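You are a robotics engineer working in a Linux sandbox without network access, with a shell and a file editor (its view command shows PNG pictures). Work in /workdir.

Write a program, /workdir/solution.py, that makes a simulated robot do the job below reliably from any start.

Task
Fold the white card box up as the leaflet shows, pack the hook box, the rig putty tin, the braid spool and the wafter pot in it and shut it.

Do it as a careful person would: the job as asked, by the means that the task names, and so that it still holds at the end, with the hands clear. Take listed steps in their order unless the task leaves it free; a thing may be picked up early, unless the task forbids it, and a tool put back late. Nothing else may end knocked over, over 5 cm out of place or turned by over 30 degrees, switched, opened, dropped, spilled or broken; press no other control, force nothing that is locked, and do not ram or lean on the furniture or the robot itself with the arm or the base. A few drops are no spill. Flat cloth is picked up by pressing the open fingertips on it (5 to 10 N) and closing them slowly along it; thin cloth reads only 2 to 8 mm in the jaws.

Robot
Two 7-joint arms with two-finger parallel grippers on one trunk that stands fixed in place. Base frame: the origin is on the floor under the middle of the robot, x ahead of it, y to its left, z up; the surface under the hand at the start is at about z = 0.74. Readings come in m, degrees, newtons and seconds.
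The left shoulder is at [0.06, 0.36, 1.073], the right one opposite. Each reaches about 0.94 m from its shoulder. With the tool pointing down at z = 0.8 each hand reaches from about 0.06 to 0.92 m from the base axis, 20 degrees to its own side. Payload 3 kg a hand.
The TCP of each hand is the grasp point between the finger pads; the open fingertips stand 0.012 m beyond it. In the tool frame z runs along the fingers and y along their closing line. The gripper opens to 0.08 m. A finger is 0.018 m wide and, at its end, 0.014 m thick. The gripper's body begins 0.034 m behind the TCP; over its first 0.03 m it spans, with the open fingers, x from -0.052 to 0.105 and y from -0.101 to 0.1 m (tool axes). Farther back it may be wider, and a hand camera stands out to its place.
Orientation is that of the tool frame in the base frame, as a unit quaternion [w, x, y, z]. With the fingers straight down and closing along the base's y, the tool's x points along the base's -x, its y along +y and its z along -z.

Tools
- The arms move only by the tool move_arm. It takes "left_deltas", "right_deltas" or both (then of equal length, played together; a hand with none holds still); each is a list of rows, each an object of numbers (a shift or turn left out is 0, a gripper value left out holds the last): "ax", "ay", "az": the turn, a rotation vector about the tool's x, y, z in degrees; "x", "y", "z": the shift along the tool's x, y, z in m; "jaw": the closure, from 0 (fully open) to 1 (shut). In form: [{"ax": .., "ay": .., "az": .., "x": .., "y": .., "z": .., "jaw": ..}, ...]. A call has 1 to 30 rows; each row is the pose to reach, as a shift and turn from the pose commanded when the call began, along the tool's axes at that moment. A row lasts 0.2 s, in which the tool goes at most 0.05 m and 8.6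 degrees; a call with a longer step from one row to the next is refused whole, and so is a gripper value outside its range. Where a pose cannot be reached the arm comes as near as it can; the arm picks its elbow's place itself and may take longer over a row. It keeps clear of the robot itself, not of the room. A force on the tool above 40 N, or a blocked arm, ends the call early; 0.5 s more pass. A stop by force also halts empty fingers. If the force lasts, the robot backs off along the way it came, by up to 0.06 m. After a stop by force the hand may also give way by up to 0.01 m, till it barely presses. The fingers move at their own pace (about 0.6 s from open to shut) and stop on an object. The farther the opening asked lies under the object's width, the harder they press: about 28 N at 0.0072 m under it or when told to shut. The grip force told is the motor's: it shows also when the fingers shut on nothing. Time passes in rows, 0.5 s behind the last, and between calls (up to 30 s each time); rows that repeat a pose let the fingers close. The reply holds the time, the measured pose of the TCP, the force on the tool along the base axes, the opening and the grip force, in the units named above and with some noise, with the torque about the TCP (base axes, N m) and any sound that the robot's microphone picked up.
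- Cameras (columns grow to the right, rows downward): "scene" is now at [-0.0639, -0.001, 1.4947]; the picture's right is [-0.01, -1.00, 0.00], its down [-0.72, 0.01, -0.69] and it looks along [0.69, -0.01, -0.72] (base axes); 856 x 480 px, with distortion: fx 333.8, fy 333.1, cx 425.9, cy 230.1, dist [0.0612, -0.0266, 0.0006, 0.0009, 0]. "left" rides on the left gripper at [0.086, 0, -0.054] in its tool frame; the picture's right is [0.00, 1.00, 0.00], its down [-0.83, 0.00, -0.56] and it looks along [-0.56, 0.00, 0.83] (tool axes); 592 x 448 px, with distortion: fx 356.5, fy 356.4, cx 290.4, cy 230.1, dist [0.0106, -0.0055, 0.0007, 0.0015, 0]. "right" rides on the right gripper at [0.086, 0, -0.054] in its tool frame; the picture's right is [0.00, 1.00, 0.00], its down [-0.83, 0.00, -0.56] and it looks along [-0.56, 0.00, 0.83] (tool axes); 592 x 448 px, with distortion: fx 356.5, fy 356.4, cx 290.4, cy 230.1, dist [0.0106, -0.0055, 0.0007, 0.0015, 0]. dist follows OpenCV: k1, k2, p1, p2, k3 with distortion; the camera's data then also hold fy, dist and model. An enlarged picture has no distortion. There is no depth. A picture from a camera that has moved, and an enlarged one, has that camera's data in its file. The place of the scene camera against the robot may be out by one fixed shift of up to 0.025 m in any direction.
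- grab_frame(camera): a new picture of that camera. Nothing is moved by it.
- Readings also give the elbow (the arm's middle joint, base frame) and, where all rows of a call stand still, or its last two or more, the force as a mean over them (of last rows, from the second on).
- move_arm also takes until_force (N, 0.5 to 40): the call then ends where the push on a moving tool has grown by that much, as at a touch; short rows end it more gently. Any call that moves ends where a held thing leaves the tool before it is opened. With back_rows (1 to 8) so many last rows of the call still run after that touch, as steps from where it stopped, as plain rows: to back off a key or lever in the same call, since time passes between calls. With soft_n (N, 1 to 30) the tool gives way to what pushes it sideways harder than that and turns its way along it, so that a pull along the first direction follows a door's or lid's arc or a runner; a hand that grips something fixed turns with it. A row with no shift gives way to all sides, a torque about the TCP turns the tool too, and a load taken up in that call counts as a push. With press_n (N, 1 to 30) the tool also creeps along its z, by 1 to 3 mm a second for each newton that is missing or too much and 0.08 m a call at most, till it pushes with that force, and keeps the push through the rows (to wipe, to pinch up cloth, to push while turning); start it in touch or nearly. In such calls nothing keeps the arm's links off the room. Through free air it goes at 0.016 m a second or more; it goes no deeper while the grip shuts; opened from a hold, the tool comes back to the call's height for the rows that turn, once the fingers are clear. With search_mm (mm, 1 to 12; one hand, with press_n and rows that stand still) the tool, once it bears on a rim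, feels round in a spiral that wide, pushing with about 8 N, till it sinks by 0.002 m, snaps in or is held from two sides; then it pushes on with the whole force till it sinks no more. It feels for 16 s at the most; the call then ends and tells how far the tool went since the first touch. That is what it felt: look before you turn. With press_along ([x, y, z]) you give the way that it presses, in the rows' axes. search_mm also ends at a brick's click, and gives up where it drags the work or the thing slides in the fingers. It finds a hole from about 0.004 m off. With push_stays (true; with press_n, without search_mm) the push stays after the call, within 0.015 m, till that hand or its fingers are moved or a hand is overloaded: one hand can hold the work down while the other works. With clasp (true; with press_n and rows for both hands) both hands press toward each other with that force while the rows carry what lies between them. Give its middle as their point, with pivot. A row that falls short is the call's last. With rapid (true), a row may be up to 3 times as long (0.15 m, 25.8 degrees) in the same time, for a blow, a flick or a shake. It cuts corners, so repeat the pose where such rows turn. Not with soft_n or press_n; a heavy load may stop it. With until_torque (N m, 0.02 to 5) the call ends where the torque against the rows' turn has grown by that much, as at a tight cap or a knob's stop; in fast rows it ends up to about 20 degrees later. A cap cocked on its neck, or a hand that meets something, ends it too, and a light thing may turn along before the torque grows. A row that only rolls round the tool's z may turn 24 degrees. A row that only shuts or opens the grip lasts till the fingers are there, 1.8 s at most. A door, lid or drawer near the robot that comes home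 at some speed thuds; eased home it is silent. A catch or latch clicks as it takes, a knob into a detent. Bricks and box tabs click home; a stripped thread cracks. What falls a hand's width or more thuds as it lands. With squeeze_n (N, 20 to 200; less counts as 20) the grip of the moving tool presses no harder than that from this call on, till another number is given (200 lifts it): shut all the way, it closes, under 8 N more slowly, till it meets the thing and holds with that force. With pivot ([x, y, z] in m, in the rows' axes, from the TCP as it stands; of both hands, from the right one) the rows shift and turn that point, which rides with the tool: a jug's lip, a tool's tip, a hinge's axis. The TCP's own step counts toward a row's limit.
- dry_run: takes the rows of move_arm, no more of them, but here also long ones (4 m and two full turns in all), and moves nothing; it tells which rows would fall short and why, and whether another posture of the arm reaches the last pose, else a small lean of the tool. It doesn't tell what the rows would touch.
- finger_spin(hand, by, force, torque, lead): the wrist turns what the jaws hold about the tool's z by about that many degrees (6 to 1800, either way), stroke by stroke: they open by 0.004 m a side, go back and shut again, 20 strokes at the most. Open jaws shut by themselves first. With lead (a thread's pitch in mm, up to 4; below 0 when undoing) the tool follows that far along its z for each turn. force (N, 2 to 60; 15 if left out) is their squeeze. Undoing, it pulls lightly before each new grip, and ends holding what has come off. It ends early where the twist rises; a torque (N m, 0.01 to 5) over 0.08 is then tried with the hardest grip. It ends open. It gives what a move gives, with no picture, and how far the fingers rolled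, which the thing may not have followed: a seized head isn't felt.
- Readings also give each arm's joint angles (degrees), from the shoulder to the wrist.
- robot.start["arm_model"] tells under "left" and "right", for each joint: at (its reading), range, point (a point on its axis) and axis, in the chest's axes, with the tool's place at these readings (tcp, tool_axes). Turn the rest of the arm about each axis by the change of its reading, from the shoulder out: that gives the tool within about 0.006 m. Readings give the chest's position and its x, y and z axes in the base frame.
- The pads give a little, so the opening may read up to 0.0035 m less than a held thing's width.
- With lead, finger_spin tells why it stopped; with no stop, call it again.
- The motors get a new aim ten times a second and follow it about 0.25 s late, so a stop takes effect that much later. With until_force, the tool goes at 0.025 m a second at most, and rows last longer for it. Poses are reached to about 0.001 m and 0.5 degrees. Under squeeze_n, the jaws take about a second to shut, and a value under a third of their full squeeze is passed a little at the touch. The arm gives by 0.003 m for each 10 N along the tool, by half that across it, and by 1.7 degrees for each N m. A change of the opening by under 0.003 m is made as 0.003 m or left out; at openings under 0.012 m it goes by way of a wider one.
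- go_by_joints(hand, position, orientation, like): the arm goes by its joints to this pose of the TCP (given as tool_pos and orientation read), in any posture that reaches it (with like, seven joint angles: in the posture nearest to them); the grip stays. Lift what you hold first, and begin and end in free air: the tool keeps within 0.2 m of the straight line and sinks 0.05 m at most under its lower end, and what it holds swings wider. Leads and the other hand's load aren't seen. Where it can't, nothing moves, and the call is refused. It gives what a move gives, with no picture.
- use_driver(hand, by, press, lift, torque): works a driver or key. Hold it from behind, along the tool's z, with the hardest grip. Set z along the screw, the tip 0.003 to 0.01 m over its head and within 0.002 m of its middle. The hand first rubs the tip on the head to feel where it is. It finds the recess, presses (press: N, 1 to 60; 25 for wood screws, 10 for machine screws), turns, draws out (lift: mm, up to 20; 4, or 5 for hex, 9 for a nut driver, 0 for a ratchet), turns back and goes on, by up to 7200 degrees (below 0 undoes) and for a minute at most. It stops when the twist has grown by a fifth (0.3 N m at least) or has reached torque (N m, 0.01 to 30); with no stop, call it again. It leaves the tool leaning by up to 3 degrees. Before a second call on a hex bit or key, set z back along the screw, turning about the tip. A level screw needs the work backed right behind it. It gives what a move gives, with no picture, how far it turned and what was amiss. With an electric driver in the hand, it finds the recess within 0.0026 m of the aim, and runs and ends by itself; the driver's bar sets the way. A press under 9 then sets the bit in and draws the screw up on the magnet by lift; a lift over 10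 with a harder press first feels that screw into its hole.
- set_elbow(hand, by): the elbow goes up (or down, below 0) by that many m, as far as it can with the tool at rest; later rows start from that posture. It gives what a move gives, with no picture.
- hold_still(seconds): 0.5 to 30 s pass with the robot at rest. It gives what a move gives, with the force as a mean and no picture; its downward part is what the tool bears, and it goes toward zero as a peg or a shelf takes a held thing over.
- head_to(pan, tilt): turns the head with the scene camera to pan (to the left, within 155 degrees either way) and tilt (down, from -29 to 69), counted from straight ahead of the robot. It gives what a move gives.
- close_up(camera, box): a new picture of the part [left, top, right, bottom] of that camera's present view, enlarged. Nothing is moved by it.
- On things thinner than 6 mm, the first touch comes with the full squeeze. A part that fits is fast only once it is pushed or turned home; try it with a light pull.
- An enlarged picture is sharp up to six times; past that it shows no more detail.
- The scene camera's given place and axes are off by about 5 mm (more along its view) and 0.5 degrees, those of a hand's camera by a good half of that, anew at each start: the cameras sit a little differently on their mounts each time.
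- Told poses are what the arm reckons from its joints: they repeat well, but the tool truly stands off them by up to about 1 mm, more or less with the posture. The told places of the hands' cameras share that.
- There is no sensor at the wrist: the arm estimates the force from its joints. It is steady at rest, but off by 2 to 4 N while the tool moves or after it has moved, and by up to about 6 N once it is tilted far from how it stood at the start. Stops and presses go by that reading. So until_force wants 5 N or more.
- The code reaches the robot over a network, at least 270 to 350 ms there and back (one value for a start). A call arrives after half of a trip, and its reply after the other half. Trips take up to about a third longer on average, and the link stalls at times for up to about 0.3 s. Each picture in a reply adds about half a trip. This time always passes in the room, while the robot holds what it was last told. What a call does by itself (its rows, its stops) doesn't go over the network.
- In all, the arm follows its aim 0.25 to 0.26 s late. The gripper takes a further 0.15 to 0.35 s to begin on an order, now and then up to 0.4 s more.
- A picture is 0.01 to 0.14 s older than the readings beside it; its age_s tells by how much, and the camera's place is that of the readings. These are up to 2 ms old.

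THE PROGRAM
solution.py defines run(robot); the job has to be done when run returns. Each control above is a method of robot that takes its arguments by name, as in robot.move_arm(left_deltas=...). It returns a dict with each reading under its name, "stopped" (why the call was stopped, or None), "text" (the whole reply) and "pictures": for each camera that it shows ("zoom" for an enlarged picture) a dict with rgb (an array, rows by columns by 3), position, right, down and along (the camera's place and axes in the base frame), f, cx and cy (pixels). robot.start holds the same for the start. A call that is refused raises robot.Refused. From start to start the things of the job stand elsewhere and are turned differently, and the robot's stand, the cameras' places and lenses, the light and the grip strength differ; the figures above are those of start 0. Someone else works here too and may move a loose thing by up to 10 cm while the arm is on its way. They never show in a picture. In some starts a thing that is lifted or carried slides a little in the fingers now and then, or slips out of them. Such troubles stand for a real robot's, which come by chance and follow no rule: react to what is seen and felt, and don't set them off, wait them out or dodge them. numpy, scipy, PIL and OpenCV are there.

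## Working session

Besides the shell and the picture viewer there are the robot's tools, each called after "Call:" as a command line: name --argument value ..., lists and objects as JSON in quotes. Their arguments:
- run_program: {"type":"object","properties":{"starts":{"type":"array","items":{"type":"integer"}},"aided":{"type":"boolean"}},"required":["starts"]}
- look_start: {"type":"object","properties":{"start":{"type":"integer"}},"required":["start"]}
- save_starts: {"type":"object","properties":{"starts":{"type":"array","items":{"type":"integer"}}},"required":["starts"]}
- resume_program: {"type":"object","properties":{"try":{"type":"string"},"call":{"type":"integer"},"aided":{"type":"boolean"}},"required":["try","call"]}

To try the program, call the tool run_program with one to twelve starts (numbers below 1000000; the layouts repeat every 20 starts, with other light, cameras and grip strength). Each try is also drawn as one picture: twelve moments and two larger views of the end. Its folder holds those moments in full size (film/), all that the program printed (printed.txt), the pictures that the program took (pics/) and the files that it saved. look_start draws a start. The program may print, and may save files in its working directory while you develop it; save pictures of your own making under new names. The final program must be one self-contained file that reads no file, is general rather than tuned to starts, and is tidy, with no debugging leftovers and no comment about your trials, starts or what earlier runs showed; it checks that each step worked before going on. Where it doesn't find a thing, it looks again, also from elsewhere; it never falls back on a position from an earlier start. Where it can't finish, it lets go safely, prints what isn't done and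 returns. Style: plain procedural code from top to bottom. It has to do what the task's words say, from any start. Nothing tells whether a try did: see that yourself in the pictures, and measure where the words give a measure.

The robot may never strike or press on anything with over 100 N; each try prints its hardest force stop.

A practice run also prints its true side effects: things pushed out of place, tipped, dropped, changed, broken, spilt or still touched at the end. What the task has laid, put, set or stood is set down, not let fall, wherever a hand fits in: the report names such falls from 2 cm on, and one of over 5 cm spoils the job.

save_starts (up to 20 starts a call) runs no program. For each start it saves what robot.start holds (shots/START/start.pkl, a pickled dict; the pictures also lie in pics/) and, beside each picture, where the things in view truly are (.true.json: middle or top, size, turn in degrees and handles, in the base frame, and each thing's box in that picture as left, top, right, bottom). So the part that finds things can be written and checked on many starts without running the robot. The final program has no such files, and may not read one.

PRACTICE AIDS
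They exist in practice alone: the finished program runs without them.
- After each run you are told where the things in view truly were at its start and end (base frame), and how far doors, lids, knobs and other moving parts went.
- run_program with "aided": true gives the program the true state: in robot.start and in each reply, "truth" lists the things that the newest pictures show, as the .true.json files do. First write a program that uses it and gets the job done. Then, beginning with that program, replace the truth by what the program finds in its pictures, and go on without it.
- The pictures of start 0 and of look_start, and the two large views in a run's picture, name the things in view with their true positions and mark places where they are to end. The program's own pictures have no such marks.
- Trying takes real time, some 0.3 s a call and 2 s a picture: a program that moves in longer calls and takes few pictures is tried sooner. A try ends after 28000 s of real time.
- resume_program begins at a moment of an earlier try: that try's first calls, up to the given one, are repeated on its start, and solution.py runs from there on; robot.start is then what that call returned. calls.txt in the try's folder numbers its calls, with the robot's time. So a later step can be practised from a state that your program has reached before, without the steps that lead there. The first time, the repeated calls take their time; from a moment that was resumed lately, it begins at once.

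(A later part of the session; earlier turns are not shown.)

Call:
run_program --starts '[0]' --aided true

```text
start 0: the program ran to its end; ended at 1011 s after 424 calls; force stops 3, the hardest at 54 N; side effects: none; picture: runs/064_start0/film.png
truly, at the start (base frame, m): white card box middle [0.614, 0.031, 0.741], turned 167.0 degrees; hook box middle [0.766, -0.426, 0.749], turned 150.0 degrees; white card box inside top [0.614, 0.029, 0.743], turned 167.0 degrees; rig putty tin middle [0.815, -0.316, 0.749], turned 7.0 degrees; braid spool middle [0.492, 0.287, 0.749], turned -140.0 degrees; wafter pot middle [0.818, 0.241, 0.753], turned 23.0 degrees; white card box right front ear middle [0.521, 0.173, 0.741], turned to -0.0 degrees (shut 90.0, open 0.0); white card box right side middle [0.494, 0.059, 0.741], turned to 0.0 degrees (shut 90.0, open 0.0); white card box wall top middle [0.648, 0.175, 0.741], turned to -0.0 degrees (shut 90.0, open 0.0); white card box front wall middle [0.641, 0.146, 0.741], turned to -0.0 degrees (shut 90.0, open 0.0); white card box inner wall middle [0.655, 0.204, 0.741], turned to -0.0 degrees (shut 90.0, open 0.0); white card box left lid wing middle [0.67, -0.223, 0.741], turned to 0.0 degrees (shut 90.0, open 0.0); white card box lid middle [0.561, -0.194, 0.741], turned to 0.0 degrees (shut 90.0, open 0.0); white card box lid flap middle [0.536, -0.3, 0.741], turned to 0.0 degrees (shut 90.0, open 0.0); white card box left back ear middle [0.707, -0.112, 0.741], turned to 0.0 degrees (shut 90.0, open 0.0); white card box back wall middle [0.587, -0.084, 0.741], turned to -0.0 degrees (shut 90.0, open 0.0)
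truly, at the end (base frame, m): white card box middle [0.458, 0.033, 0.741], turned -176.0 degrees; hook box middle [0.43, -0.011, 0.752], turned -176.0 degrees; white card box inside top [0.458, 0.031, 0.743], turned -176.0 degrees; rig putty tin middle [0.815, -0.316, 0.749], turned 7.0 degrees; braid spool middle [0.526, 0.322, 0.749], turned -140.0 degrees; wafter pot middle [0.818, 0.241, 0.753], turned 23.0 degrees; white card box lid flap middle [0.481, -0.262, 0.863], turned to 61.8 degrees (shut 90.0, open 0.0); white card box lid middle [0.475, -0.183, 0.803], turned to -1.6 degrees (shut 90.0, open 0.0); white card box left lid wing middle [0.565, -0.17, 0.823], turned to 93.4 degrees (shut 90.0, open 0.0); white card box right lid wing middle [0.384, -0.184, 0.823], turned to 95.2 degrees (shut 90.0, open 0.0); white card box wall top middle [0.451, 0.121, 0.795], turned to 89.1 degrees (shut 90.0, open 0.0); white card box front wall middle [0.451, 0.125, 0.768], turned to 89.5 degrees (shut 90.0, open 0.0); white card box inner wall middle [0.451, 0.118, 0.769], turned to 90.2 degrees (shut 90.0, open 0.0); white card box back wall middle [0.467, -0.082, 0.754], turned to 27.2 degrees (shut 90.0, open 0.0); white card box left back ear middle [0.532, -0.052, 0.768], turned to 85.2 degrees (shut 90.0, open 0.0); white card box right back ear middle [0.397, -0.062, 0.768], turned to 85.6 degrees (shut 90.0, open 0.0)
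truly, parts that move: white card box right front ear turns from 90 (shut) to 0 (open) degrees: -0 at the start, -48.4 to 146.4 on the way, 89.6 at the end; white card box right side turns from 90 (shut) to 0 (open) degrees: 0 at the start, 0 to 151.9 on the way, 89.2 at the end; white card box wall top turns from 90 (shut) to 0 (open) degrees: -0 at the start, -0.1 to 89.2 on the way, 89.1 at the end; white card box front wall turns from 90 (shut) to 0 (open) degrees: -0 at the start, -1.2 to 91.7 on the way, 89.5 at the end; white card box inner wall turns from 90 (shut) to 0 (open) degrees: -0 at the start, -0 to 109.6 on the way, 90.2 at the end; white card box left lid wing turns from 90 (shut) to 0 (open) degrees: 0 at the start, 0 to 158.2 on the way, 93.4 at the end; white card box lid turns from 90 (shut) to 0 (open) degrees: 0 at the start, -1.6 to 12.2 on the way, -1.6 at the end; white card box lid flap turns from 90 (shut) to 0 (open) degrees: 0 at the start, 0 to 106.8 on the way, 61.8 at the end
Trying again: stopped in row 16 (right hand): the force on the tool passed its limit at 40 N (the readings are from after the stop); the commanded pose is now the measured one
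Trying again: stopped in row 5 (right hand): the force on the tool changed by as much as was asked; the commanded pose now lies on the row's line, as far along as the tool got
Not done: packing the items, shutting the lid (could not pack the hook box).
Trying again: could not pack the hook box
```

```bash
cd /workdir/runs/064_start0; wc log.txt; grep -E "LOOK|TROUBLE|TEXT|item|confirm|END" log.txt | cut -c1-330
```

```text
  237  4191 24944 log.txt
[21] item scene hook box [ 764.7 -423.2    0. ] 58 0.70 err [-1.3  2.8]
[21] item scene rig putty tin [ 813.5 -315.3    0. ] 96 0.87 err [-1.5  0.7]
[21] item scene braid spool [490.4 287.3   0. ] 0 0.79 err [-1.6  0.3]
[21] item scene wafter pot [814.6 242.3   0. ] 0 0.67 err [-3.4  1.3]
[24] item left braid spool [490.4 288.3   0. ] 0 0.96 err [-1.6  1.3]
[37] item scene braid spool [524.3 323.2   0. ] 0 0.95 err [-1.7  1.2]
[38] LOOK t=67 [ 612.5   30.8 -103.1] err [-1.5 -0.2 -0.1] sup 1.00  | true 
[41] confirm left 409 0.90
[50] LOOK t=86 [499.7   1.9 -94.1] err [-1.3 -0.1 -0.1] sup 0.99  | true 
[53] confirm left 403 0.89
[61] LOOK t=104 [479.9   0.1 -91.7] err [-1.1 -0.9  0.3] sup 1.00  | true 
[64] confirm left 408 0.88
[71] LOOK t=120 [472.    0.2 -90.4] err [-1.  -0.8  0.6] sup 1.00  | true 
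[74] confirm right 255 0.82
[88] LOOK t=176 [473.2  -0.3 -91.2] err [-0.8 -0.3 -0.2] sup 0.99 s+=89 fe+=-23 be+=-24 | true fe+=-24
[91] confirm right 323 0.83
[105] LOOK t=230 [469.    0.8 -90. ] err [-1.  -0.2  0. ] sup 0.99 s+=89 fe+=-23 be+=-24 s-=86 fe-=-13 be-=-14 | true fe-=-13 be-=-13
[108] confirm right 157 0.72
[130] LOOK t=292 [468.1   0.4 -90. ] err [-0.9 -0.6 -0. ] sup 0.99 s+=89 fe+=85 be+=-23 s-=87 fe-=85 be-=-13 | true fe-=86 be-=-13
[133] confirm left 299 0.74
[155] LOOK t=356 [466.9   0.4 -90. ] err [-1.1 -0.6  0. ] sup 0.99 s+=90 fe+=85 be+=86 s-=87 fe-=85 be-=86 | true fe-=86 be-=85
[158] confirm right 269 0.93
[163] TEXT stopped in row 16 (right hand): the force on the tool passed its limit at 40 N (the readings are from after the stop); the commanded pose is now the measured one
[163] TROUBLE stopped in row 16 (right hand): the force on the tool passed its limit at 40 N (the readings are from after the stop); the commanded pose is now the measured one
[170] LOOK t=389 [466.4  -7.5 -90.2] err [-0.6 -0.5 -0.2] sup 0.98 s+=84 fe+=85 be+=86 s-=86 fe-=85 be-=86 | true fe-=86 be-=85
[173] confirm right 276 0.90
[188] LOOK t=444 [464.9 -10.1 -90.5] err [-1.1 -0.1  0.5] sup 0.84 fron=93 s+=84 fe+=81 be+=86 s-=85 fe-=85 be-=86 | true fron=44 top=8 inne=1 be+=86 be-=85
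[191] confirm right 205 0.73
[221] TEXT stopped in row 1 (left hand): the force on the tool passed its limit at 54 N (the readings are from after the stop); the commanded pose is now the measured one
[222] TEXT stopped in row 7 (left hand): the force on the tool passed its limit at 47 N (the readings are from after the stop); the commanded pose is now the measured one
[223] TEXT heard: click, click
[229] LOOK t=533 [465.5 -13.1 -90.3] err [-1.5 -1.1 -0.3] sup 0.79 fron=89 top=83 inne=96 s+=99 fe+=90 be+=84 s-=89 fe-=90 be-=86 | true fron=90 top=89 be+=85 fe-=90 be-=85
[232] confirm left 360 0.85
[241] LOOK t=558 [467.  139.5 -89.5] err [-2.  -0.5  0.5] sup 0.81 fron=89 top=83 inne=96 s+=109 fe+=90 be+=87 s-=90 fe-=90 be-=86 | true fron=90 top=89 inne=90 s+=89 fe+=90 s-=90 fe-=90
[244] confirm left 151 0.94
[259] LOOK t=613 [464.8 141.4 -89.1] err [-2.2 -0.6 -0.1] sup 0.81 fron=89 top=83 inne=96 s+=110 fe+=90 be+=87 w+=95 s-=90 fe-=90 be-=86 | true fron=90 top=89 inne=90 s+=89 fe+=90 s-=90 fe-=90
[262] confirm left 149 0.96
[276] LOOK t=668 [463.4 143.3 -89.6] err [-1.6 -0.7  0.4] sup 0.81 fron=89 top=83 inne=96 s+=109 fe+=90 be+=87 w+=95 s-=90 fe-=90 be-=85 w-=95 | true fron=90 top=89 inne=90 s+=89 fe+=90 s-=90 fe-=90 w-=94
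[279] confirm left 159 0.88
[292] LOOK t=716 [460.9 145.8 -89.3] err [-2.1 -0.2  0.7] sup 0.79 fron=89 top=83 inne=96 flap=61 s+=102 fe+=90 be+=86 w+=94 s-=90 fe-=90 be-=85 w-=95 | true fron=90 top=89 inne=90 flap=62 s+=89 fe+=90 s-=90 fe-=90 w-=94
[295] confirm left 332 0.76
[305] LOOK t=741 [490.5   0.  -89.8] err [-1.5  0.   0.2] sup 0.81 fron=89 top=83 inne=96 flap=62 s+=106 fe+=90 be+=83 w+=94 s-=90 fe-=90 be-=85 w-=95 | true fron=90 top=89 inne=90 flap=62 w+=95 fe-=90 be-=85 w-=94
[308] confirm left 375 0.71
[329] LOOK t=791 [473.7  31.8 -87. ] err [-1.3 -0.2 -0. ] sup 0.78 fron=89 top=83 inne=96 back=29 flap=61 s+=104 fe+=90 be+=84 w+=94 s-=90 fe-=90 be-=86 w-=96 | true fron=90 top=89 inne=90 back=29 flap=62 fe+=90 w+=95 fe-=90 w-=93
[332] item right hook box [ 765.7 -424.2    0. ] 60 0.84 err [-0.3  1.8]
[334] TEXT stopped in row 5 (right hand): the force on the tool changed by as much as was asked; the commanded pose now lies on the row's line, as far along as the tool got
[334] TROUBLE stopped in row 5 (right hand): the force on the tool changed by as much as was asked; the commanded pose now lies on the row's line, as far along as the tool got
[339] LOOK t=818 [473.7  31.7 -87. ] err [-1.3 -0.3 -0. ] sup 0.78 fron=89 top=83 inne=96 back=28 flap=61 s+=107 fe+=90 be+=83 w+=94 s-=90 fe-=90 be-=86 w-=95 | true fron=90 top=89 inne=90 back=29 flap=62 fe+=90 w+=95 fe-=90 w-=93
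[339] item scene hook box [ 744.7 -364.3    3. ] 60 0.87 err [-5.3  2.7]
[342] item right hook box [ 749.7 -365.3    3. ] 62 0.81 err [-0.3  1.7]
[348]   put_in<pack_items L [37. 38. 70.] F[-0.  2. -1.] o49 fron=90 top=89 inne=90 back=29 s+=89 fe+=90 be+=86 s-=90 fe-=90 be-=85
[356] LOOK t=859 [474.   31.8 -87. ] err [-1.  -0.2 -0. ] sup 0.83 fron=89 top=83 inne=96 back=28 flap=61 s+=102 fe+=90 be+=84 w+=94 s-=90 fe-=90 be-=86 w-=95 | true fron=90 top=89 inne=90 back=29 flap=62 fe+=90 w+=95 fe-=90 w-=93
[373] item left hook box [435.6 -11.5   0. ] 92 0.67 err [-3.4 -3.5]
[378] item right hook box [438.6  -4.5   0. ] 94 0.74 err [-0.4  3.5]
[390] LOOK t=936 [465.1  32.8 -85.8] err [-0.9 -0.2  0.2] sup 0.79 fron=89 top=83 inne=96 back=27 flap=61 s+=104 fe+=90 be+=84 w+=94 s-=90 fe-=90 be-=85 w-=95 | true fron=90 top=89 inne=90 back=28 lid=-1 flap=62 fe+=90 w+=95 fe-=90 w-=93
[393] item right hook box [437.6  -9.5   0. ] 92 0.73 err [-1.4  2.5]
[405] LOOK t=970 [463.5  32.7 -85.7] err [-1.5 -0.3  0.3] sup 0.83 fron=89 top=83 inne=96 back=27 flap=61 s+=105 fe+=90 be+=83 w+=94 s-=90 fe-=90 be-=85 w-=95 | true fron=90 top=89 inne=90 back=28 lid=-1 flap=62 fe+=90 w+=95 fe-=90 w-=93
[408] item right hook box [430.6  -8.5   0. ] 96 0.73 err [-1.4  3.5]
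[422] LOOK t=1005 [456.6  32.7 -85.2] err [-1.4 -0.3  0.8] sup 0.82 fron=89 top=83 inne=96 back=26 flap=61 s+=103 fe+=90 be+=84 w+=94 s-=90 fe-=90 be-=85 w-=95 | true fron=90 top=89 inne=90 back=27 lid=-2 flap=62 fe+=90 w+=95 fe-=90 w-=93
[422] TROUBLE could not pack the hook box
[424] END cpu 23
```

View /workdir/runs/064_start0/film.png

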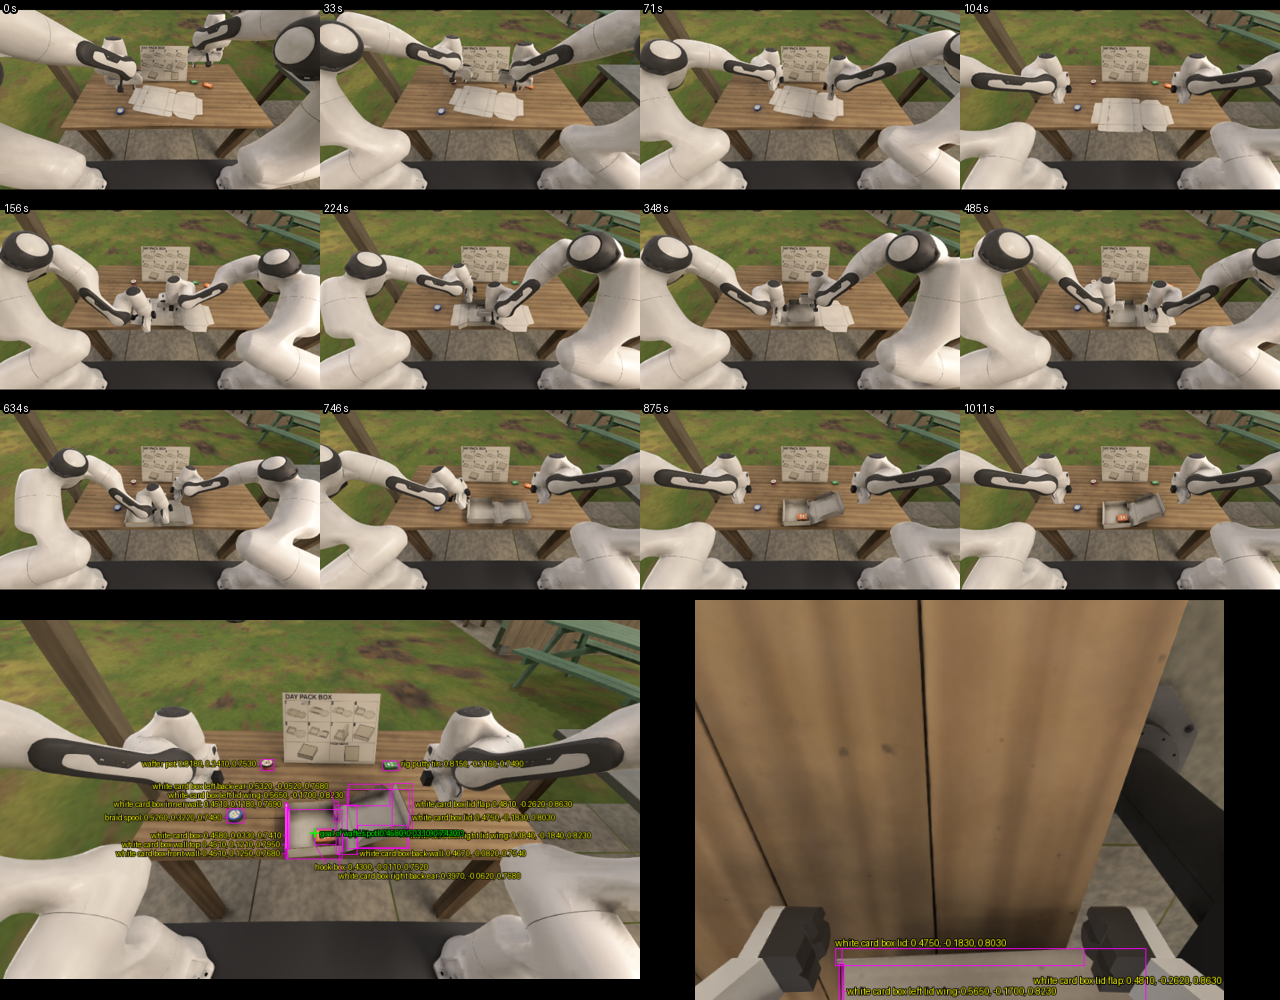

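```bash
cd /workdir/runs/064_start0; grep -vE "LOOK|confirm" log.txt | sed -n 5,200p | cut -c1-150
```

```text
[24] item left braid spool [490.4 288.3   0. ] 0 0.96 err [-1.6  1.3]
[25]   pick_up<clear_way F [ 177. -223.   30.] F[0. 1. 1.] o80 
[26]   pick_up<clear_way F [ 177. -223.    7.] F[0. 0. 0.] o80 
[27]   set_gap<pick_up F [ 177. -223.    7.] F[0. 0. 0.] o53 
[30]   set_down<put_aside F [ 151. -265.   22.] F[0. 1. 0.] o53 
[31]   set_down<put_aside F [ 151. -265.    8.] F[0. 2. 0.] o53 
[32]   set_gap<set_down F [ 151. -265.    8.] F[-0.  2.  0.] o60 
[33]   set_down<put_aside F [ 151. -265.   63.] F[ 0.  0. -1.] o60 
[37] item scene braid spool [524.3 323.2   0. ] 0 0.95 err [-1.7  1.2]
[42]   drag<bring F [  -0. -150.   11.] F[1. 1. 1.] o30 L [ -0. 240.  10.] F[-0.  0.  0.] o30 
[43]   drag<bring F [  -1. -150.    3.] F[ 3. -0. 11.] o31 L [  0. 240.   3.] F[ 1.  4. 14.] o30 
[44]   glide<drag F [  -3. -150.    3.] F[-5. -4. 13.] o30 L [ -2. 239.   3.] F[-6. -1. 12.] o30 
[45]   drag<bring F [   0. -150.   18.] F[1. 1. 0.] o30 L [  0. 240.  17.] F[-1.  1. -1.] o30 
[54]   drag<bring F [  -1. -150.   10.] F[-0. -0.  0.] o30 L [  1. 240.  10.] F[-2.  0. -0.] o30 
[55]   drag<bring F [  -1. -151.    3.] F[ 5. -4. 16.] o30 L [ -0. 240.   3.] F[ 2.  2. 15.] o30 
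[56]   glide<drag F [  -3. -151.    3.] F[-5. -2. 13.] o29 L [ -2. 240.   3.] F[-5.  3. 12.] o30 
[57]   drag<bring F [  -0. -150.   18.] F[-0.  1.  0.] o30 L [  0. 240.  18.] F[-0.  1. -2.] o30 
[65]   drag<bring F [  -0. -151.   10.] F[0. 1. 1.] o30 L [  1. 240.   9.] F[-1.  1.  0.] o30 
[66]   drag<bring F [  -1. -150.    3.] F[ 0. -1. 12.] o30 L [  0. 241.   3.] F[ 1.  6. 16.] o30 
[67]   glide<drag F [  -3. -150.    3.] F[-7. -0. 12.] o29 L [ -1. 240.   3.] F[-3.  1. 15.] o30 
[68]   drag<bring F [  -0. -150.   18.] F[-0.  2. -0.] o30 L [ -0. 240.  18.] F[-0.  0. -2.] o30 
[75]   hold_down<raise_side L [-35.  70.  13.] F[-2.  2.  1.] o80 
[76]   hold_down<raise_side L [-35.  70.   3.] F[-5.  3. 21.] o80 
[79]   crack<raise_side F [177.  -2.   7.] F[0. 1. 0.] o14 s+=8
[80]   crack<raise_side F [178.  -1.   6.] F[ 1.  0. -1.] o14 s+=23
[81]   crease<raise_side F [177. -67.   8.] F[-1.  2. -1.] o14 s+=23
[83]   crease<raise_side F [ 79. -66.  25.] F[10. -0. 13.] o12 s+=145 fe+=-21 be+=-21
[85]   crease<raise_side F [131. -67.  40.] F[-0.  2. -0.] o14 s+=89 fe+=-24 be+=-23
[92]   hold_down<raise_side L [43. 69. 14.] F[-2.  0. -1.] o80 s+=89 fe+=-24 be+=-23
[93]   hold_down<raise_side L [44. 70.  4.] F[-4.  0. 24.] o80 s+=89 fe+=-24 be+=-23
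[96]   crack<raise_side F [-178.   -1.    6.] F[ 0.  1. -0.] o14 s+=89 fe+=-24 be+=-23 s-=8
[97]   crack<raise_side F [-178.   -1.    7.] F[ 0.  1. -0.] o14 s+=89 fe+=-24 be+=-23 s-=24
[98]   crease<raise_side F [-178.  -67.    8.] F[ 0.  1. -0.] o14 s+=89 fe+=-24 be+=-23 s-=24
[100]   crease<raise_side F [-79. -66.  26.] F[-7.  1. 13.] o13 s+=89 be+=-23 s-=143 fe-=-17 be-=-17
[102]   crease<raise_side F [-132.  -67.   40.] F[-1.  0.  1.] o14 s+=89 be+=-23 s-=86 fe-=-13 be-=-13
[109]   hold_down<turn_ears L [  0. 200.  13.] F[-1.  0.  1.] o80 s+=89 be+=-23 s-=86 be-=-13
[110]   hold_down<turn_ears L [ -0. 200.   3.] F[-6.  2. 23.] o80 s+=89 be+=-23 s-=86 be-=-13
[113]   turn_ears F [  97. -132.   31.] F[ 1.  1. -1.] o3 s+=90 be-=-13
[114]   turn_ears F [ 73. -52.  31.] F[ 2. -5.  2.] o3 s+=90 fe+=146 be+=-23 be-=-13
[116]   turn_ears F [ 53. -90.  31.] F[-1. -2.  1.] o3 s+=90 fe+=88 be-=-13
[117]   set_gap<turn_ears F [ 53. -89.  30.] F[0. 1. 1.] o30 s+=89 fe+=86 be-=-13
[118]   turn_ears F [ 53. -90.  75.] F[1. 1. 0.] o30 s+=89 fe+=86 be-=-13
[121]   turn_ears F [ -97. -132.   30.] F[ 3.  1. -0.] o3 s-=89 be-=-13
[122]   turn_ears F [-73. -53.  31.] F[ 1. -3.  2.] o3 be+=-23 s-=90 fe-=147 be-=-13
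[124]   turn_ears F [-54. -90.  31.] F[-0. -1. -0.] o3 fe+=86 s-=90 fe-=88
[125]   set_gap<turn_ears F [-54. -90.  31.] F[1. 1. 0.] o30 fe+=86 s-=87 fe-=86
[126]   turn_ears F [-54. -90.  75.] F[-0.  0. -0.] o30 fe+=86 s-=87 fe-=86
[134]   hold_down<turn_ears F [   0. -150.   13.] F[0. 1. 0.] o80 s+=89 fe+=86 s-=87 fe-=86
[135]   hold_down<turn_ears F [  -0. -150.    3.] F[-5.  0. 22.] o80 s+=89 fe+=86 s-=87 fe-=86
[138]   turn_ears L [ 97. 133.  30.] F[-3.  1. -1.] o3 s+=89 fe+=86 fe-=86
[139]   turn_ears L [73. 50. 31.] F[-6. -3. -2.] o3 fron=-1 s+=89 fe+=86 be+=146 s-=87 fe-=86 be-=-13
[141]   turn_ears L [53. 89. 30.] F[-3. -2.  0.] o3 s+=90 fe+=86 be+=88 fe-=86 be-=-13
[142]   set_gap<turn_ears L [54. 90. 30.] F[-1.  1. -1.] o30 s+=89 fe+=86 be+=86 fe-=86 be-=-13
[143]   turn_ears L [54. 91. 75.] F[-1.  2. -1.] o30 s+=89 fe+=86 be+=86 fe-=86 be-=-13
[146]   turn_ears L [-96. 132.  30.] F[0. 1. 1.] o3 fe+=86 s-=89 fe-=86
[147]   turn_ears L [-73.  52.  31.] F[3. 2. 1.] o3 s+=89 fe+=86 be+=86 s-=90 fe-=86 be-=146
[149]   turn_ears L [-53.  90.  31.] F[1. 0. 2.] o3 fe+=86 be+=86 s-=90 fe-=86 be-=87
[150]   set_gap<turn_ears L [-53.  90.  31.] F[-2. -0. -1.] o30 fe+=86 be+=86 s-=87 fe-=86 be-=85
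[151]   turn_ears L [-53.  90.  75.] F[-1.  0. -1.] o30 fe+=86 be+=86 s-=87 fe-=86 be-=85
[159]   hold_down<raise_front L [ 0. 26. 15.] F[-0.  0.  2.] o80 s+=89 fe+=86 be+=86 s-=87 fe-=86 be-=85
[160]   hold_down<raise_front L [-0. 27.  5.] F[-5. -2. 20.] o80 s+=84 fe+=86 be+=86 s-=86 fe-=86 be-=85
[163] TEXT stopped in row 16 (right hand): the force on the tool passed its limit at 40 N (the readings are from after the stop); the commanded pose i
[163]   raise_front F [  -0. -222.    0.] F[ 1.  1. -0.] o14 s+=84 fe+=86 be+=86 s-=86 fe-=86 be-=85
[163] TROUBLE stopped in row 16 (right hand): the force on the tool passed its limit at 40 N (the readings are from after the stop); the commanded pos
[164]   set_gap<back_off F [  -0. -222.    0.] F[ 1.  1. -0.] o24 s+=84 fe+=86 be+=86 s-=86 fe-=86 be-=85
[165]   back_off<back_off F [  -1. -222.   40.] F[ 0.  1. -1.] o24 s+=84 fe+=86 be+=86 s-=86 fe-=86 be-=85
[166]   set_gap<back_off L [ 1. 28.  6.] F[-1.  0. -0.] o80 s+=84 fe+=86 be+=86 s-=86 fe-=86 be-=85
[167]   back_off<back_off L [ 0. 39. 44.] F[-1. -0. -2.] o80 s+=84 fe+=86 be+=86 s-=86 fe-=86 be-=85
[174]   hold_down<raise_front L [-1. 26. 14.] F[-1.  1.  0.] o80 s+=84 fe+=86 be+=86 s-=86 fe-=86 be-=85
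[175]   hold_down<raise_front L [-1. 27.  5.] F[-7. -2. 20.] o80 s+=84 fe+=86 be+=86 s-=85 fe-=86 be-=85
[178]   raise_front F [  -0. -221.    0.] F[  2. -12.   4.] o12 s+=84 fe+=86 be+=86 s-=85 fe-=86 be-=85
[179]   raise_front F [   0. -184.   79.] F[ 0. -3.  1.] o14 fron=31 top=19 inne=13 s+=84 fe+=86 be+=86 s-=85 fe-=86 be-=85
[181]   raise_front F [  -0. -232.   20.] F[1. 2. 0.] o14 fron=14 top=8 inne=1 s+=84 fe+=86 be+=86 s-=85 fe-=86 be-=85
[183]   raise_front F [  -0. -116.   96.] F[-0. -0.  1.] o14 fron=80 top=14 inne=6 s+=84 fe+=88 be+=86 s-=84 fe-=88 be-=85
[185]   raise_front F [   0. -222.   70.] F[-0.  1.  0.] o14 fron=44 top=8 inne=1 s+=84 fe+=86 be+=86 s-=84 fe-=86 be-=85
[192]   hold_down<roll_over L [ -0. 199.  13.] F[-1.  1. -0.] o80 inne=1 s+=84 be+=86 s-=84 be-=85
[193]   hold_down<roll_over L [ -0. 200.   3.] F[-6.  2. 22.] o80 inne=1 s+=84 be+=86 s-=84 be-=85
[196]   roll_over F [   0. -133.  103.] F[-0.  0.  1.] o52 fron=83 top=10 inne=3 back=1 fe+=88 fe-=89 be-=85
[198]   roll_over F [  0. -87.  60.] F[ 3. -5. 10.] o51 fron=92 top=59 inne=28 fe+=103 be+=86 fe-=105
[200]   roll_over F [ -1. -98.  30.] F[0. 4. 3.] o52 fron=88 top=61 inne=92 fe+=89 be+=86 fe-=89
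[201]   astride<roll_over F [ -0. -93.  28.] F[-1.  2.  4.] o41 fron=89 top=61 inne=96 back=-1 fe+=90 be+=86 fe-=90
[202]   astride<roll_over F [ -0. -88.  28.] F[1. 4. 2.] o30 fron=89 top=60 inne=98 back=-1 fe+=90 be+=86 fe-=90
[203]   astride<roll_over F [  0. -87.  28.] F[-1.  5.  1.] o25 fron=89 top=60 inne=101 back=-1 s+=87 fe+=90 fe-=90
[204]   astride<roll_over F [ -0. -87.  22.] F[0. 4. 3.] o16 fron=89 top=61 inne=108 s+=88 fe+=90 fe-=90
[205]   astride<roll_over F [ -0. -87.  13.] F[ 2.  2. 13.] o16 fron=90 top=63 inne=109 s+=88 fe+=90 fe-=90
[206]   astride<roll_over F [ -1. -86.  11.] F[ 5.  0. 25.] o17 fron=89 top=74 inne=97 fe+=90 s-=88 fe-=90
[207]   astride<roll_over F [ -1. -86.  11.] F[ 5.  0. 22.] o16 fron=89 top=74 inne=98 fe+=90 s-=88 fe-=90
[208]   astride<roll_over F [ -1. -86.  11.] F[ 7. -5. 36.] o15 fron=89 top=73 inne=99 fe+=90 s-=88 fe-=90
[209]   astride<roll_over F [ -1. -87.  11.] F[ 6. -1. 24.] o16 fron=89 top=73 inne=99 fe+=90 s-=88 fe-=90
[210]   astride<roll_over F [ -0. -87.  14.] F[-1.  3. -1.] o17 fron=89 top=72 inne=100 fe+=90 be+=86 fe-=90
[211]   astride<roll_over F [ -0. -88.  20.] F[-1.  4. -1.] o17 fron=89 top=72 inne=102 lid=2 fe+=90 be+=86 fe-=90
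[212]   astride<roll_over F [ -0. -87.  12.] F[ 2.  3. 10.] o16 fron=89 top=72 inne=101 fe+=90 be+=86 fe-=90
[213]   astride<roll_over F [ -0. -87.  11.] F[ 7. -2. 30.] o16 fron=89 top=72 inne=101 fe+=90 be+=86 fe-=90
[214]   astride<roll_over F [ -1. -87.  11.] F[ 8. -3. 35.] o14 fron=90 top=72 inne=102 fe+=90 be+=86 fe-=90
[215]   astride<roll_over F [ -1. -87.  12.] F[ 8. -3. 36.] o13 fron=90 top=71 inne=103 fe+=90 be+=86 fe-=90
[216]   astride<roll_over F [ -1. -87.  11.] F[ 5. -2. 33.] o16 fron=90 top=71 inne=103 fe+=90 be+=86 fe-=90
[217]   astride<roll_over F [ -0. -88.  14.] F[ 0.  4. -1.] o17 fron=89 top=70 inne=103 fe+=90 be+=86 fe-=90
[218]   astride<roll_over F [ -0. -88.  20.] F[-1.  4. -1.] o17 fron=90 top=70 inne=104 lid=2 fe+=90 be+=86 fe-=90
[219]   astride<roll_over F [ -0. -87.  12.] F[ 1.  1. 10.] o16 fron=89 top=72 inne=101 fe+=90 be+=86 fe-=90
[220]   astride<roll_over F [ -1. -87.  11.] F[ 7. -3. 36.] o16 fron=89 top=73 inne=100 fe+=90 be+=86 fe-=90
[221] TEXT stopped in row 1 (left hand): the force on the tool passed its limit at 54 N (the readings are from after the stop); the commanded pose is 
[221]   astride<roll_over F [ -2. -86.  12.] F[-0. -0.  5.] o9 fron=90 top=70 inne=110 fe+=90 fe-=90 be-=85
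[222] TEXT stopped in row 7 (left hand): the force on the tool passed its limit at 47 N (the readings are from after the stop); the commanded pose is 
[222]   astride<roll_over F [ -2. -86.  11.] F[-1.  2. -0.] o9 fron=90 top=77 inne=104 fe+=90 be+=85 fe-=90
[223] TEXT heard: click, click
[223]   astride<roll_over F [ -2. -85.  10.] F[-0.  1. 28.] o16 fron=90 top=89 inne=90 fe+=90 be+=85 fe-=90
[224]   astride<roll_over F [  0. -88.  14.] F[ 0.  0. -1.] o16 fron=90 top=89 inne=90 fe+=90 be+=85 fe-=90
[225]   set_gap<roll_over F [  0. -88.  14.] F[ 0.  0. -1.] o30 fron=90 top=89 inne=90 fe+=90 be+=85 fe-=90
[226]   roll_over F [  0. -88.  73.] F[-1.  1. -0.] o30 fron=90 top=89 inne=90 fe+=90 be+=85 fe-=90
[233]   tow<bring F [-96. -20.  67.] F[ 0.  2. -1.] o44 fron=90 top=89 inne=90 fe+=90 s-=89 fe-=90 be-=85
[234]   tow<bring F [-96. -20.  32.] F[ 1.  2. -0.] o44 fron=90 top=89 inne=90 s+=89 fe+=90 s-=89 fe-=90 be-=85
[235]   set_gap<tow F [-96. -20.  32.] F[1. 2. 0.] o3 fron=90 top=89 inne=90 s+=89 fe+=90 s-=89 fe-=90 be-=85
[236]   glide<tow F [-97. -20.  32.] F[0. 1. 2.] o3 fron=90 top=89 inne=90 s+=89 fe+=90 be+=85 s-=90 fe-=90 be-=85
[237]   set_gap<tow F [-97. -20.  32.] F[ 1.  1. -0.] o40 fron=90 top=89 inne=90 s+=89 fe+=90 be+=85 s-=90 fe-=90 be-=85
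[238]   tow<bring F [-96. -20.  77.] F[-0.  1. -0.] o40 fron=90 top=89 inne=90 s+=89 fe+=90 be+=85 s-=90 fe-=90 be-=85
[245]   hold_down<raise_wing F [ -4. 194.  16.] F[-0.  1. -0.] o66 inne=90 s+=89 be+=85 s-=90 be-=85
[246]   hold_down<raise_wing F [ -4. 193.   6.] F[-7.  6. 22.] o66 inne=90 s+=89 be+=85 s-=90 be-=85
[249]   crack<raise_wing L [166. 246.   7.] F[-2.  1. -0.] o14 inne=90 s+=89 be+=85 w+=8 s-=90 be-=85
[250]   crack<raise_wing L [166. 247.   6.] F[-2.  1. -0.] o14 inne=90 s+=89 be+=85 w+=24 s-=90 be-=85
[251]   crease<raise_wing L [168. 251.   8.] F[-2.  0. -2.] o14 inne=90 s+=89 be+=85 w+=24 s-=90 be-=85
[253]   crease<raise_wing L [108. 251.  16.] F[3. 1. 1.] o70 inne=90 s+=89 be+=85 w+=161 s-=90 be-=85
[255]   crease<raise_wing L [153. 251.  34.] F[-2.  2.  0.] o70 inne=90 s+=89 be+=85 w+=95 s-=90 be-=85
[263]   hold_down<raise_wing F [  6. 193.  16.] F[ 1.  0. -0.] o66 inne=90 s+=89 be+=85 w+=95 s-=90 be-=85
[264]   hold_down<raise_wing F [  6. 193.   6.] F[-5.  5. 24.] o66 inne=90 s+=89 be+=85 w+=95 s-=90 be-=85
[267]   crack<raise_wing L [-166.  247.    7.] F[-1.  1. -1.] o14 inne=90 s+=89 be+=85 w+=95 s-=90 be-=85 w-=8
[268]   crack<raise_wing L [-166.  247.    7.] F[-0.  1. -1.] o14 inne=90 s+=89 be+=85 w+=95 s-=90 be-=85 w-=24
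[269]   crease<raise_wing L [-167.  252.    8.] F[-1.  0. -1.] o14 inne=90 s+=89 be+=85 w+=95 s-=90 be-=85 w-=24
[271]   crease<raise_wing L [-108.  252.   18.] F[-7.  1.  2.] o70 inne=90 s+=89 be+=85 w+=95 s-=90 be-=85 w-=157
[273]   crease<raise_wing L [-153.  252.   34.] F[ 1.  1. -1.] o71 inne=90 s+=89 be+=85 w+=95 s-=90 be-=85 w-=94
[280]   hold_down<raise_flap F [  1. 204.  16.] F[-0.  1. -0.] o80 inne=90 s+=89 be+=85 w+=95 s-=90 be-=85 w-=94
[281]   hold_down<raise_flap F [  1. 203.   6.] F[-5.  5. 22.] o80 inne=90 s+=89 be+=85 w+=95 s-=90 be-=85 w-=94
[284]   crack<raise_flap L [-30. 391.   6.] F[-0. -0.  0.] o14 inne=90 flap=7 s+=89 be+=85 w+=95 s-=90 be-=85 w-=94
[285]   crack<raise_flap L [-29. 391.   7.] F[-0.  1. -0.] o14 inne=90 flap=23 s+=89 be+=85 w+=95 s-=90 be-=85 w-=94
[286]   crease<raise_flap L [-29. 392.   8.] F[-0.  2. -0.] o14 inne=90 flap=23 s+=89 be+=85 w+=95 s-=90 be-=85 w-=94
[287]   crease<raise_flap L [-29. 328.  35.] F[ 1.  7. -2.] o13 inne=90 flap=106 s+=89 be+=85 w+=95 s-=90 be-=85 w-=94
[289]   crease<raise_flap L [-29. 359.  26.] F[ 1.  0. -0.] o14 inne=90 flap=62 s+=89 be+=85 w+=95 s-=90 be-=85 w-=94
[296]   tow<bring F [-96. -19.  66.] F[ 1.  1. -1.] o44 fron=90 top=89 inne=90 s+=89 fe+=90 be+=85 s-=90 fe-=90 be-=85
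[297]   tow<bring F [-96. -20.  32.] F[1. 1. 0.] o44 fron=90 top=89 inne=90 s+=89 fe+=90 be+=85 s-=90 fe-=90 be-=85
[298]   set_gap<tow F [-96. -20.  31.] F[ 1.  1. -0.] o3 fron=90 top=89 inne=90 s+=89 fe+=90 be+=85 s-=90 fe-=90 be-=85
[299]   glide<tow F [-96. -20.  31.] F[1. 2. 0.] o3 fron=90 top=89 inne=90 flap=62 s+=89 fe+=90 s-=90 fe-=90 be-=85
[300]   set_gap<tow F [-96. -20.  32.] F[1. 1. 0.] o40 fron=90 top=89 inne=90 flap=62 s+=89 fe+=90 s-=90 fe-=90 be-=85
[301]   tow<bring F [-96. -20.  77.] F[ 1.  0. -1.] o40 fron=90 top=89 inne=90 flap=62 s+=89 fe+=90 s-=90 fe-=90 be-=85
[309]   press_front_wall<raise_back F [  1. -82.  72.] F[-0.  1. -0.] o40 fron=90 top=89 inne=90 flap=62 s+=89 fe+=90 be+=85 s-=90 fe-=90 be-=85
[310]   press_front_wall<raise_back F [  1. -82.  60.] F[ 1. -1. 11.] o40 fron=90 top=89 inne=90 flap=62 s+=89 fe+=90 be+=85 s-=90 fe-=90 be-=85
[313]   raise_back L [  0. 326.  21.] F[-0.  2. -0.] o40 fron=90 top=89 inne=90 flap=62 s+=89 fe+=90 w+=95 fe-=90 w-=94
[314]   set_gap<raise_back L [  0. 326.  21.] F[-0.  1.  0.] o3 fron=90 top=89 inne=90 flap=65 s+=89 fe+=90 w+=95 fe-=90 w-=94
[315]   raise_back L [  1.  94. 236.] F[2. 4. 1.] o3 fron=89 top=89 inne=90 lid=12 flap=63 s+=89 fe+=90 w+=95 fe-=90 w-=94
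[317]   raise_back L [  0. 275. 148.] F[1. 3. 1.] o3 fron=90 top=89 inne=90 flap=66 s+=89 fe+=90 w+=95 fe-=90 w-=94
[318]   set_gap<raise_back L [  0. 275. 148.] F[-0.  1. -1.] o40 fron=90 top=89 inne=90 flap=62 s+=89 fe+=90 w+=95 fe-=90 w-=94
[319]   raise_back L [  0. 268. 197.] F[-1.  2. -1.] o40 fron=90 top=89 inne=90 flap=62 s+=89 fe+=90 w+=95 s-=90 fe-=90
[320]   raise_back F [  0. -83.  96.] F[ 0. -1. -1.] o40 fron=90 top=89 inne=90 flap=62 s+=89 fe+=90 w+=95 s-=90 fe-=90
[332] item right hook box [ 765.7 -424.2    0. ] 60 0.84 err [-0.3  1.8]
[333]   pick_up<put_in L [-268.  470.   30.] F[1. 1. 0.] o80 fron=90 top=89 inne=90 flap=62 s+=89 fe+=90 s-=90 fe-=90 w-=93
[334] TEXT stopped in row 5 (right hand): the force on the tool changed by as much as was asked; the commanded pose now lies on the row's line, as far
[334]   pick_up<put_in L [-269.  471.   18.] F[0. 3. 1.] o80 fron=90 top=89 inne=90 flap=62 s+=89 fe+=90 s-=90 fe-=90 w-=93
[334] TROUBLE stopped in row 5 (right hand): the force on the tool changed by as much as was asked; the commanded pose now lies on the row's line, as 
[335]   set_gap<back_off L [-269.  471.   18.] F[-0.  2.  1.] o80 fron=90 top=89 inne=90 flap=62 s+=89 fe+=90 s-=90 fe-=90 w-=93
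[336]   back_off<back_off L [-268.  471.   58.] F[ 0.  2. -1.] o80 fron=90 top=89 inne=90 flap=62 s+=89 fe+=90 s-=90 fe-=90 w-=93
[339] item scene hook box [ 744.7 -364.3    3. ] 60 0.87 err [-5.3  2.7]
[342] item right hook box [ 749.7 -365.3    3. ] 62 0.81 err [-0.3  1.7]
[343]   pick_up<put_in L [-254.  410.   32.] F[0. 1. 1.] o80 fron=90 top=89 inne=90 flap=62 fe+=90 s-=90 fe-=90 w-=93
[344]   pick_up<put_in L [-255.  411.    9.] F[1. 2. 1.] o80 fron=90 top=89 inne=90 flap=62 fe+=90 s-=90 fe-=90 be-=85 w-=93
[345]   set_gap<pick_up L [-255.  410.   10.] F[1. 1. 1.] o49 fron=90 top=89 inne=90 flap=62 fe+=90 s-=90 fe-=90 be-=85 w-=93
[348]   put_in<pack_items L [37. 38. 70.] F[-0.  2. -1.] o49 fron=90 top=89 inne=90 back=29 s+=89 fe+=90 be+=86 s-=90 fe-=90 be-=85
[349]   set_down<put_in L [37. 38. 23.] F[ 0.  1. -0.] o49 fron=90 top=89 inne=90 back=29 s+=89 fe+=90 be+=86 s-=90 fe-=90 be-=85
[350]   set_down<put_in L [36. 37. 12.] F[-1.  2.  7.] o49 fron=90 top=89 inne=90 back=29 s+=89 fe+=90 be+=86 s-=90 fe-=90 be-=85
[351]   set_gap<set_down L [37. 37. 12.] F[0. 2. 0.] o56 fron=90 top=89 inne=90 back=29 s+=89 fe+=90 be+=86 s-=90 fe-=90 be-=85
[352]   set_down<put_in L [37. 38. 64.] F[-0.  1. -0.] o56 fron=90 top=89 inne=90 back=29 s+=89 fe+=90 be+=86 s-=90 fe-=90 be-=85
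[373] item left hook box [435.6 -11.5   0. ] 92 0.67 err [-3.4 -3.5]
[378] item right hook box [438.6  -4.5   0. ] 94 0.74 err [-0.4  3.5]
[379]   pick_up<put_in L [38. 35. 30.] F[1. 1. 1.] o80 fron=90 top=89 inne=90 back=28 s+=89 fe+=90 be+=86 s-=90 fe-=90 be-=85
[380]   pick_up<put_in L [37. 35.  8.] F[2. 3. 4.] o80 fron=90 top=89 inne=90 back=28 s+=89 fe+=90 be+=86 s-=90 fe-=90 be-=85
[381]   set_gap<pick_up L [37. 35.  8.] F[1. 1. 3.] o49 fron=90 top=89 inne=90 back=28 s+=89 fe+=90 be+=86 s-=90 fe-=90 be-=85
[384]   set_down<put_in L [38. 39. 26.] F[1. 1. 0.] o49 fron=90 top=89 inne=90 back=28 s+=89 fe+=90 be+=86 s-=90 fe-=90 be-=85
[385]   set_down<put_in L [37. 39. 11.] F[-0.  1.  0.] o49 fron=90 top=89 inne=90 back=28 s+=89 fe+=90 be+=86 s-=90 fe-=90 be-=85
[386]   set_gap<set_down L [37. 39. 11.] F[-0.  1.  0.] o56 fron=90 top=89 inne=90 back=28 s+=89 fe+=90 be+=86 s-=90 fe-=90 be-=85
[387]   set_down<put_in L [37. 39. 66.] F[ 0.  1. -2.] o56 fron=90 top=89 inne=90 back=28 s+=89 fe+=90 be+=86 s-=90 fe-=90 be-=85
[393] item right hook box [437.6  -9.5   0. ] 92 0.73 err [-1.4  2.5]
[394]   pick_up<put_in L [30. 40. 29.] F[0. 1. 1.] o80 fron=90 top=89 inne=90 back=28 s+=89 fe+=90 be+=86 s-=90 fe-=90 be-=85
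[395]   pick_up<put_in L [31. 39.  8.] F[-1.  1.  4.] o80 fron=90 top=89 inne=90 back=28 s+=89 fe+=90 be+=86 s-=90 fe-=90 be-=85
[396]   set_gap<pick_up L [31. 39.  8.] F[1. 2. 4.] o50 fron=90 top=89 inne=90 back=28 s+=89 fe+=90 be+=86 s-=90 fe-=90 be-=85
[399]   set_down<put_in L [37. 39. 25.] F[0. 1. 2.] o50 fron=90 top=89 inne=90 back=28 s+=89 fe+=90 be+=86 s-=90 fe-=90 be-=85
[400]   set_down<put_in L [37. 39. 11.] F[-0.  1.  0.] o50 fron=90 top=89 inne=90 back=28 s+=89 fe+=90 be+=86 s-=90 fe-=90 be-=85
[401]   set_gap<set_down L [37. 39. 11.] F[-0.  1.  1.] o56 fron=90 top=89 inne=90 back=28 s+=89 fe+=90 be+=86 s-=90 fe-=90 be-=85
[402]   set_down<put_in L [37. 39. 65.] F[-0.  2. -1.] o56 fron=90 top=89 inne=90 back=28 s+=89 fe+=90 be+=86 s-=90 fe-=90 be-=85
[408] item right hook box [430.6  -8.5   0. ] 96 0.73 err [-1.4  3.5]
[409]   pick_up<put_in L [35. 39. 30.] F[1. 2. 0.] o80 fron=90 top=89 inne=90 back=28 s+=89 fe+=90 be+=86 s-=90 fe-=90 be-=85
[410]   pick_up<put_in L [36. 39.  8.] F[1. 3. 4.] o80 fron=90 top=89 inne=90 back=27 s+=89 fe+=90 be+=86 s-=90 fe-=90 be-=85
[411]   set_gap<pick_up L [36. 39.  8.] F[-1.  2.  4.] o49 fron=90 top=89 inne=90 back=27 s+=89 fe+=90 be+=86 s-=90 fe-=90 be-=85
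[414]   set_down<put_in L [37. 39. 26.] F[1. 2. 1.] o49 fron=90 top=89 inne=90 back=27 s+=89 fe+=90 be+=86 s-=90 fe-=90 be-=85
[415]   set_down<put_in L [37. 39. 11.] F[1. 2. 1.] o49 fron=90 top=89 inne=90 back=27 s+=89 fe+=90 be+=86 s-=90 fe-=90 be-=85
[416]   set_gap<set_down L [37. 39. 11.] F[1. 2. 1.] o56 fron=90 top=89 inne=90 back=27 s+=89 fe+=90 be+=86 s-=90 fe-=90 be-=85
[417]   set_down<put_in L [37. 40. 65.] F[ 1.  1. -1.] o56 fron=90 top=89 inne=90 back=27 s+=89 fe+=90 be+=86 s-=90 fe-=90 be-=85
[422] TROUBLE could not pack the hook box
[424] END cpu 23
```

```bash
cd /workdir/runs/064_start0; ls | head -40; ls pics | wc -l; ls pics | sed -n 1,12p; sed -n 305,330p calls.txt | cut -c1-150; cd /workdir/dev; cat e21.py e22.py
```

```text
calls.txt
film
film.png
log.txt
pics
printed.txt
solution.py
state_038.pkl
state_050.pkl
state_061.pkl
state_071.pkl
state_088.pkl
state_105.pkl
state_130.pkl
state_155.pkl
state_170.pkl
state_188.pkl
state_229.pkl
state_241.pkl
state_259.pkl
state_276.pkl
state_292.pkl
state_305.pkl
state_329.pkl
state_339.pkl
state_356.pkl
state_390.pkl
state_405.pkl
state_422.pkl
130
000_left.json
000_left.png
000_right.json
000_right.png
000_scene.json
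000_scene.png
008_scene.json
008_scene.png
010_zoom.json
010_zoom.png
014_zoom.json
014_zoom.png
305 741.2 s close_up
306 744.6 s move_arm
307 745.6 s move_arm
308 745.9 s grab_frame
309 747.7 s move_arm
310 749.7 s move_arm
311 753.3 s move_arm
312 756.1 s move_arm
313 757.9 s move_arm
314 760.3 s move_arm
315 767.1 s move_arm
316 772.0 s hold_still
317 775.2 s move_arm
318 777.6 s move_arm
319 778.9 s move_arm
320 780.1 s move_arm
321 783.9 s move_arm
322 786.7 s move_arm
323 788.0 s go_by_joints
324 790.8 s go_by_joints
325 791.1 s close_up
326 792.1 s close_up
327 792.8 s close_up
328 793.8 s close_up
329 794.5 s close_up
330 799.2 s move_arm

def main(robot):
    init(robot); zoom(); locate(); HIDE.update(('lbe','rbe'))
    M=ori(U); u=0
    def G(z,k):
        try: go('F',[at((u,-88,z),M,jaw=jaw(k))]*3,step=3)
        except Stop: pass
        sh((z,k)); print(S['r']['left_gripper_force'])
    G(20,16); G(14,16); G(8,16); G(2,16); G(2,0); G(2,0); G(-1,0); snap('F')
    G(2,16); G(14,16)
    go('F',[at((u,-88,14),M,jaw=jaw(30))]*4); sh('open'); lift('F',60); park('F','L'); zoom((0,-40,40),0.35); sh(''); locate()

def main(robot):
    init(robot); zoom(); locate(); HIDE.update(('lbe','rbe','fw','iw','wt','ls','rs','lfe','rfe'))
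    park('F','L'); snap('scene')
    for su in(1,-1):
        hold('F',(-5*su,185),-V,depth=11,lean=20,jaw=jaw(66))
        fold('L',(91.9*su,255),(89*su,260),U*su,46,V,18,162)
    hold('F',(0,195),-V,depth=11,lean=20)
    fold('L',(-38,317.5),(-38,315),V,45,-U,15,172)
```

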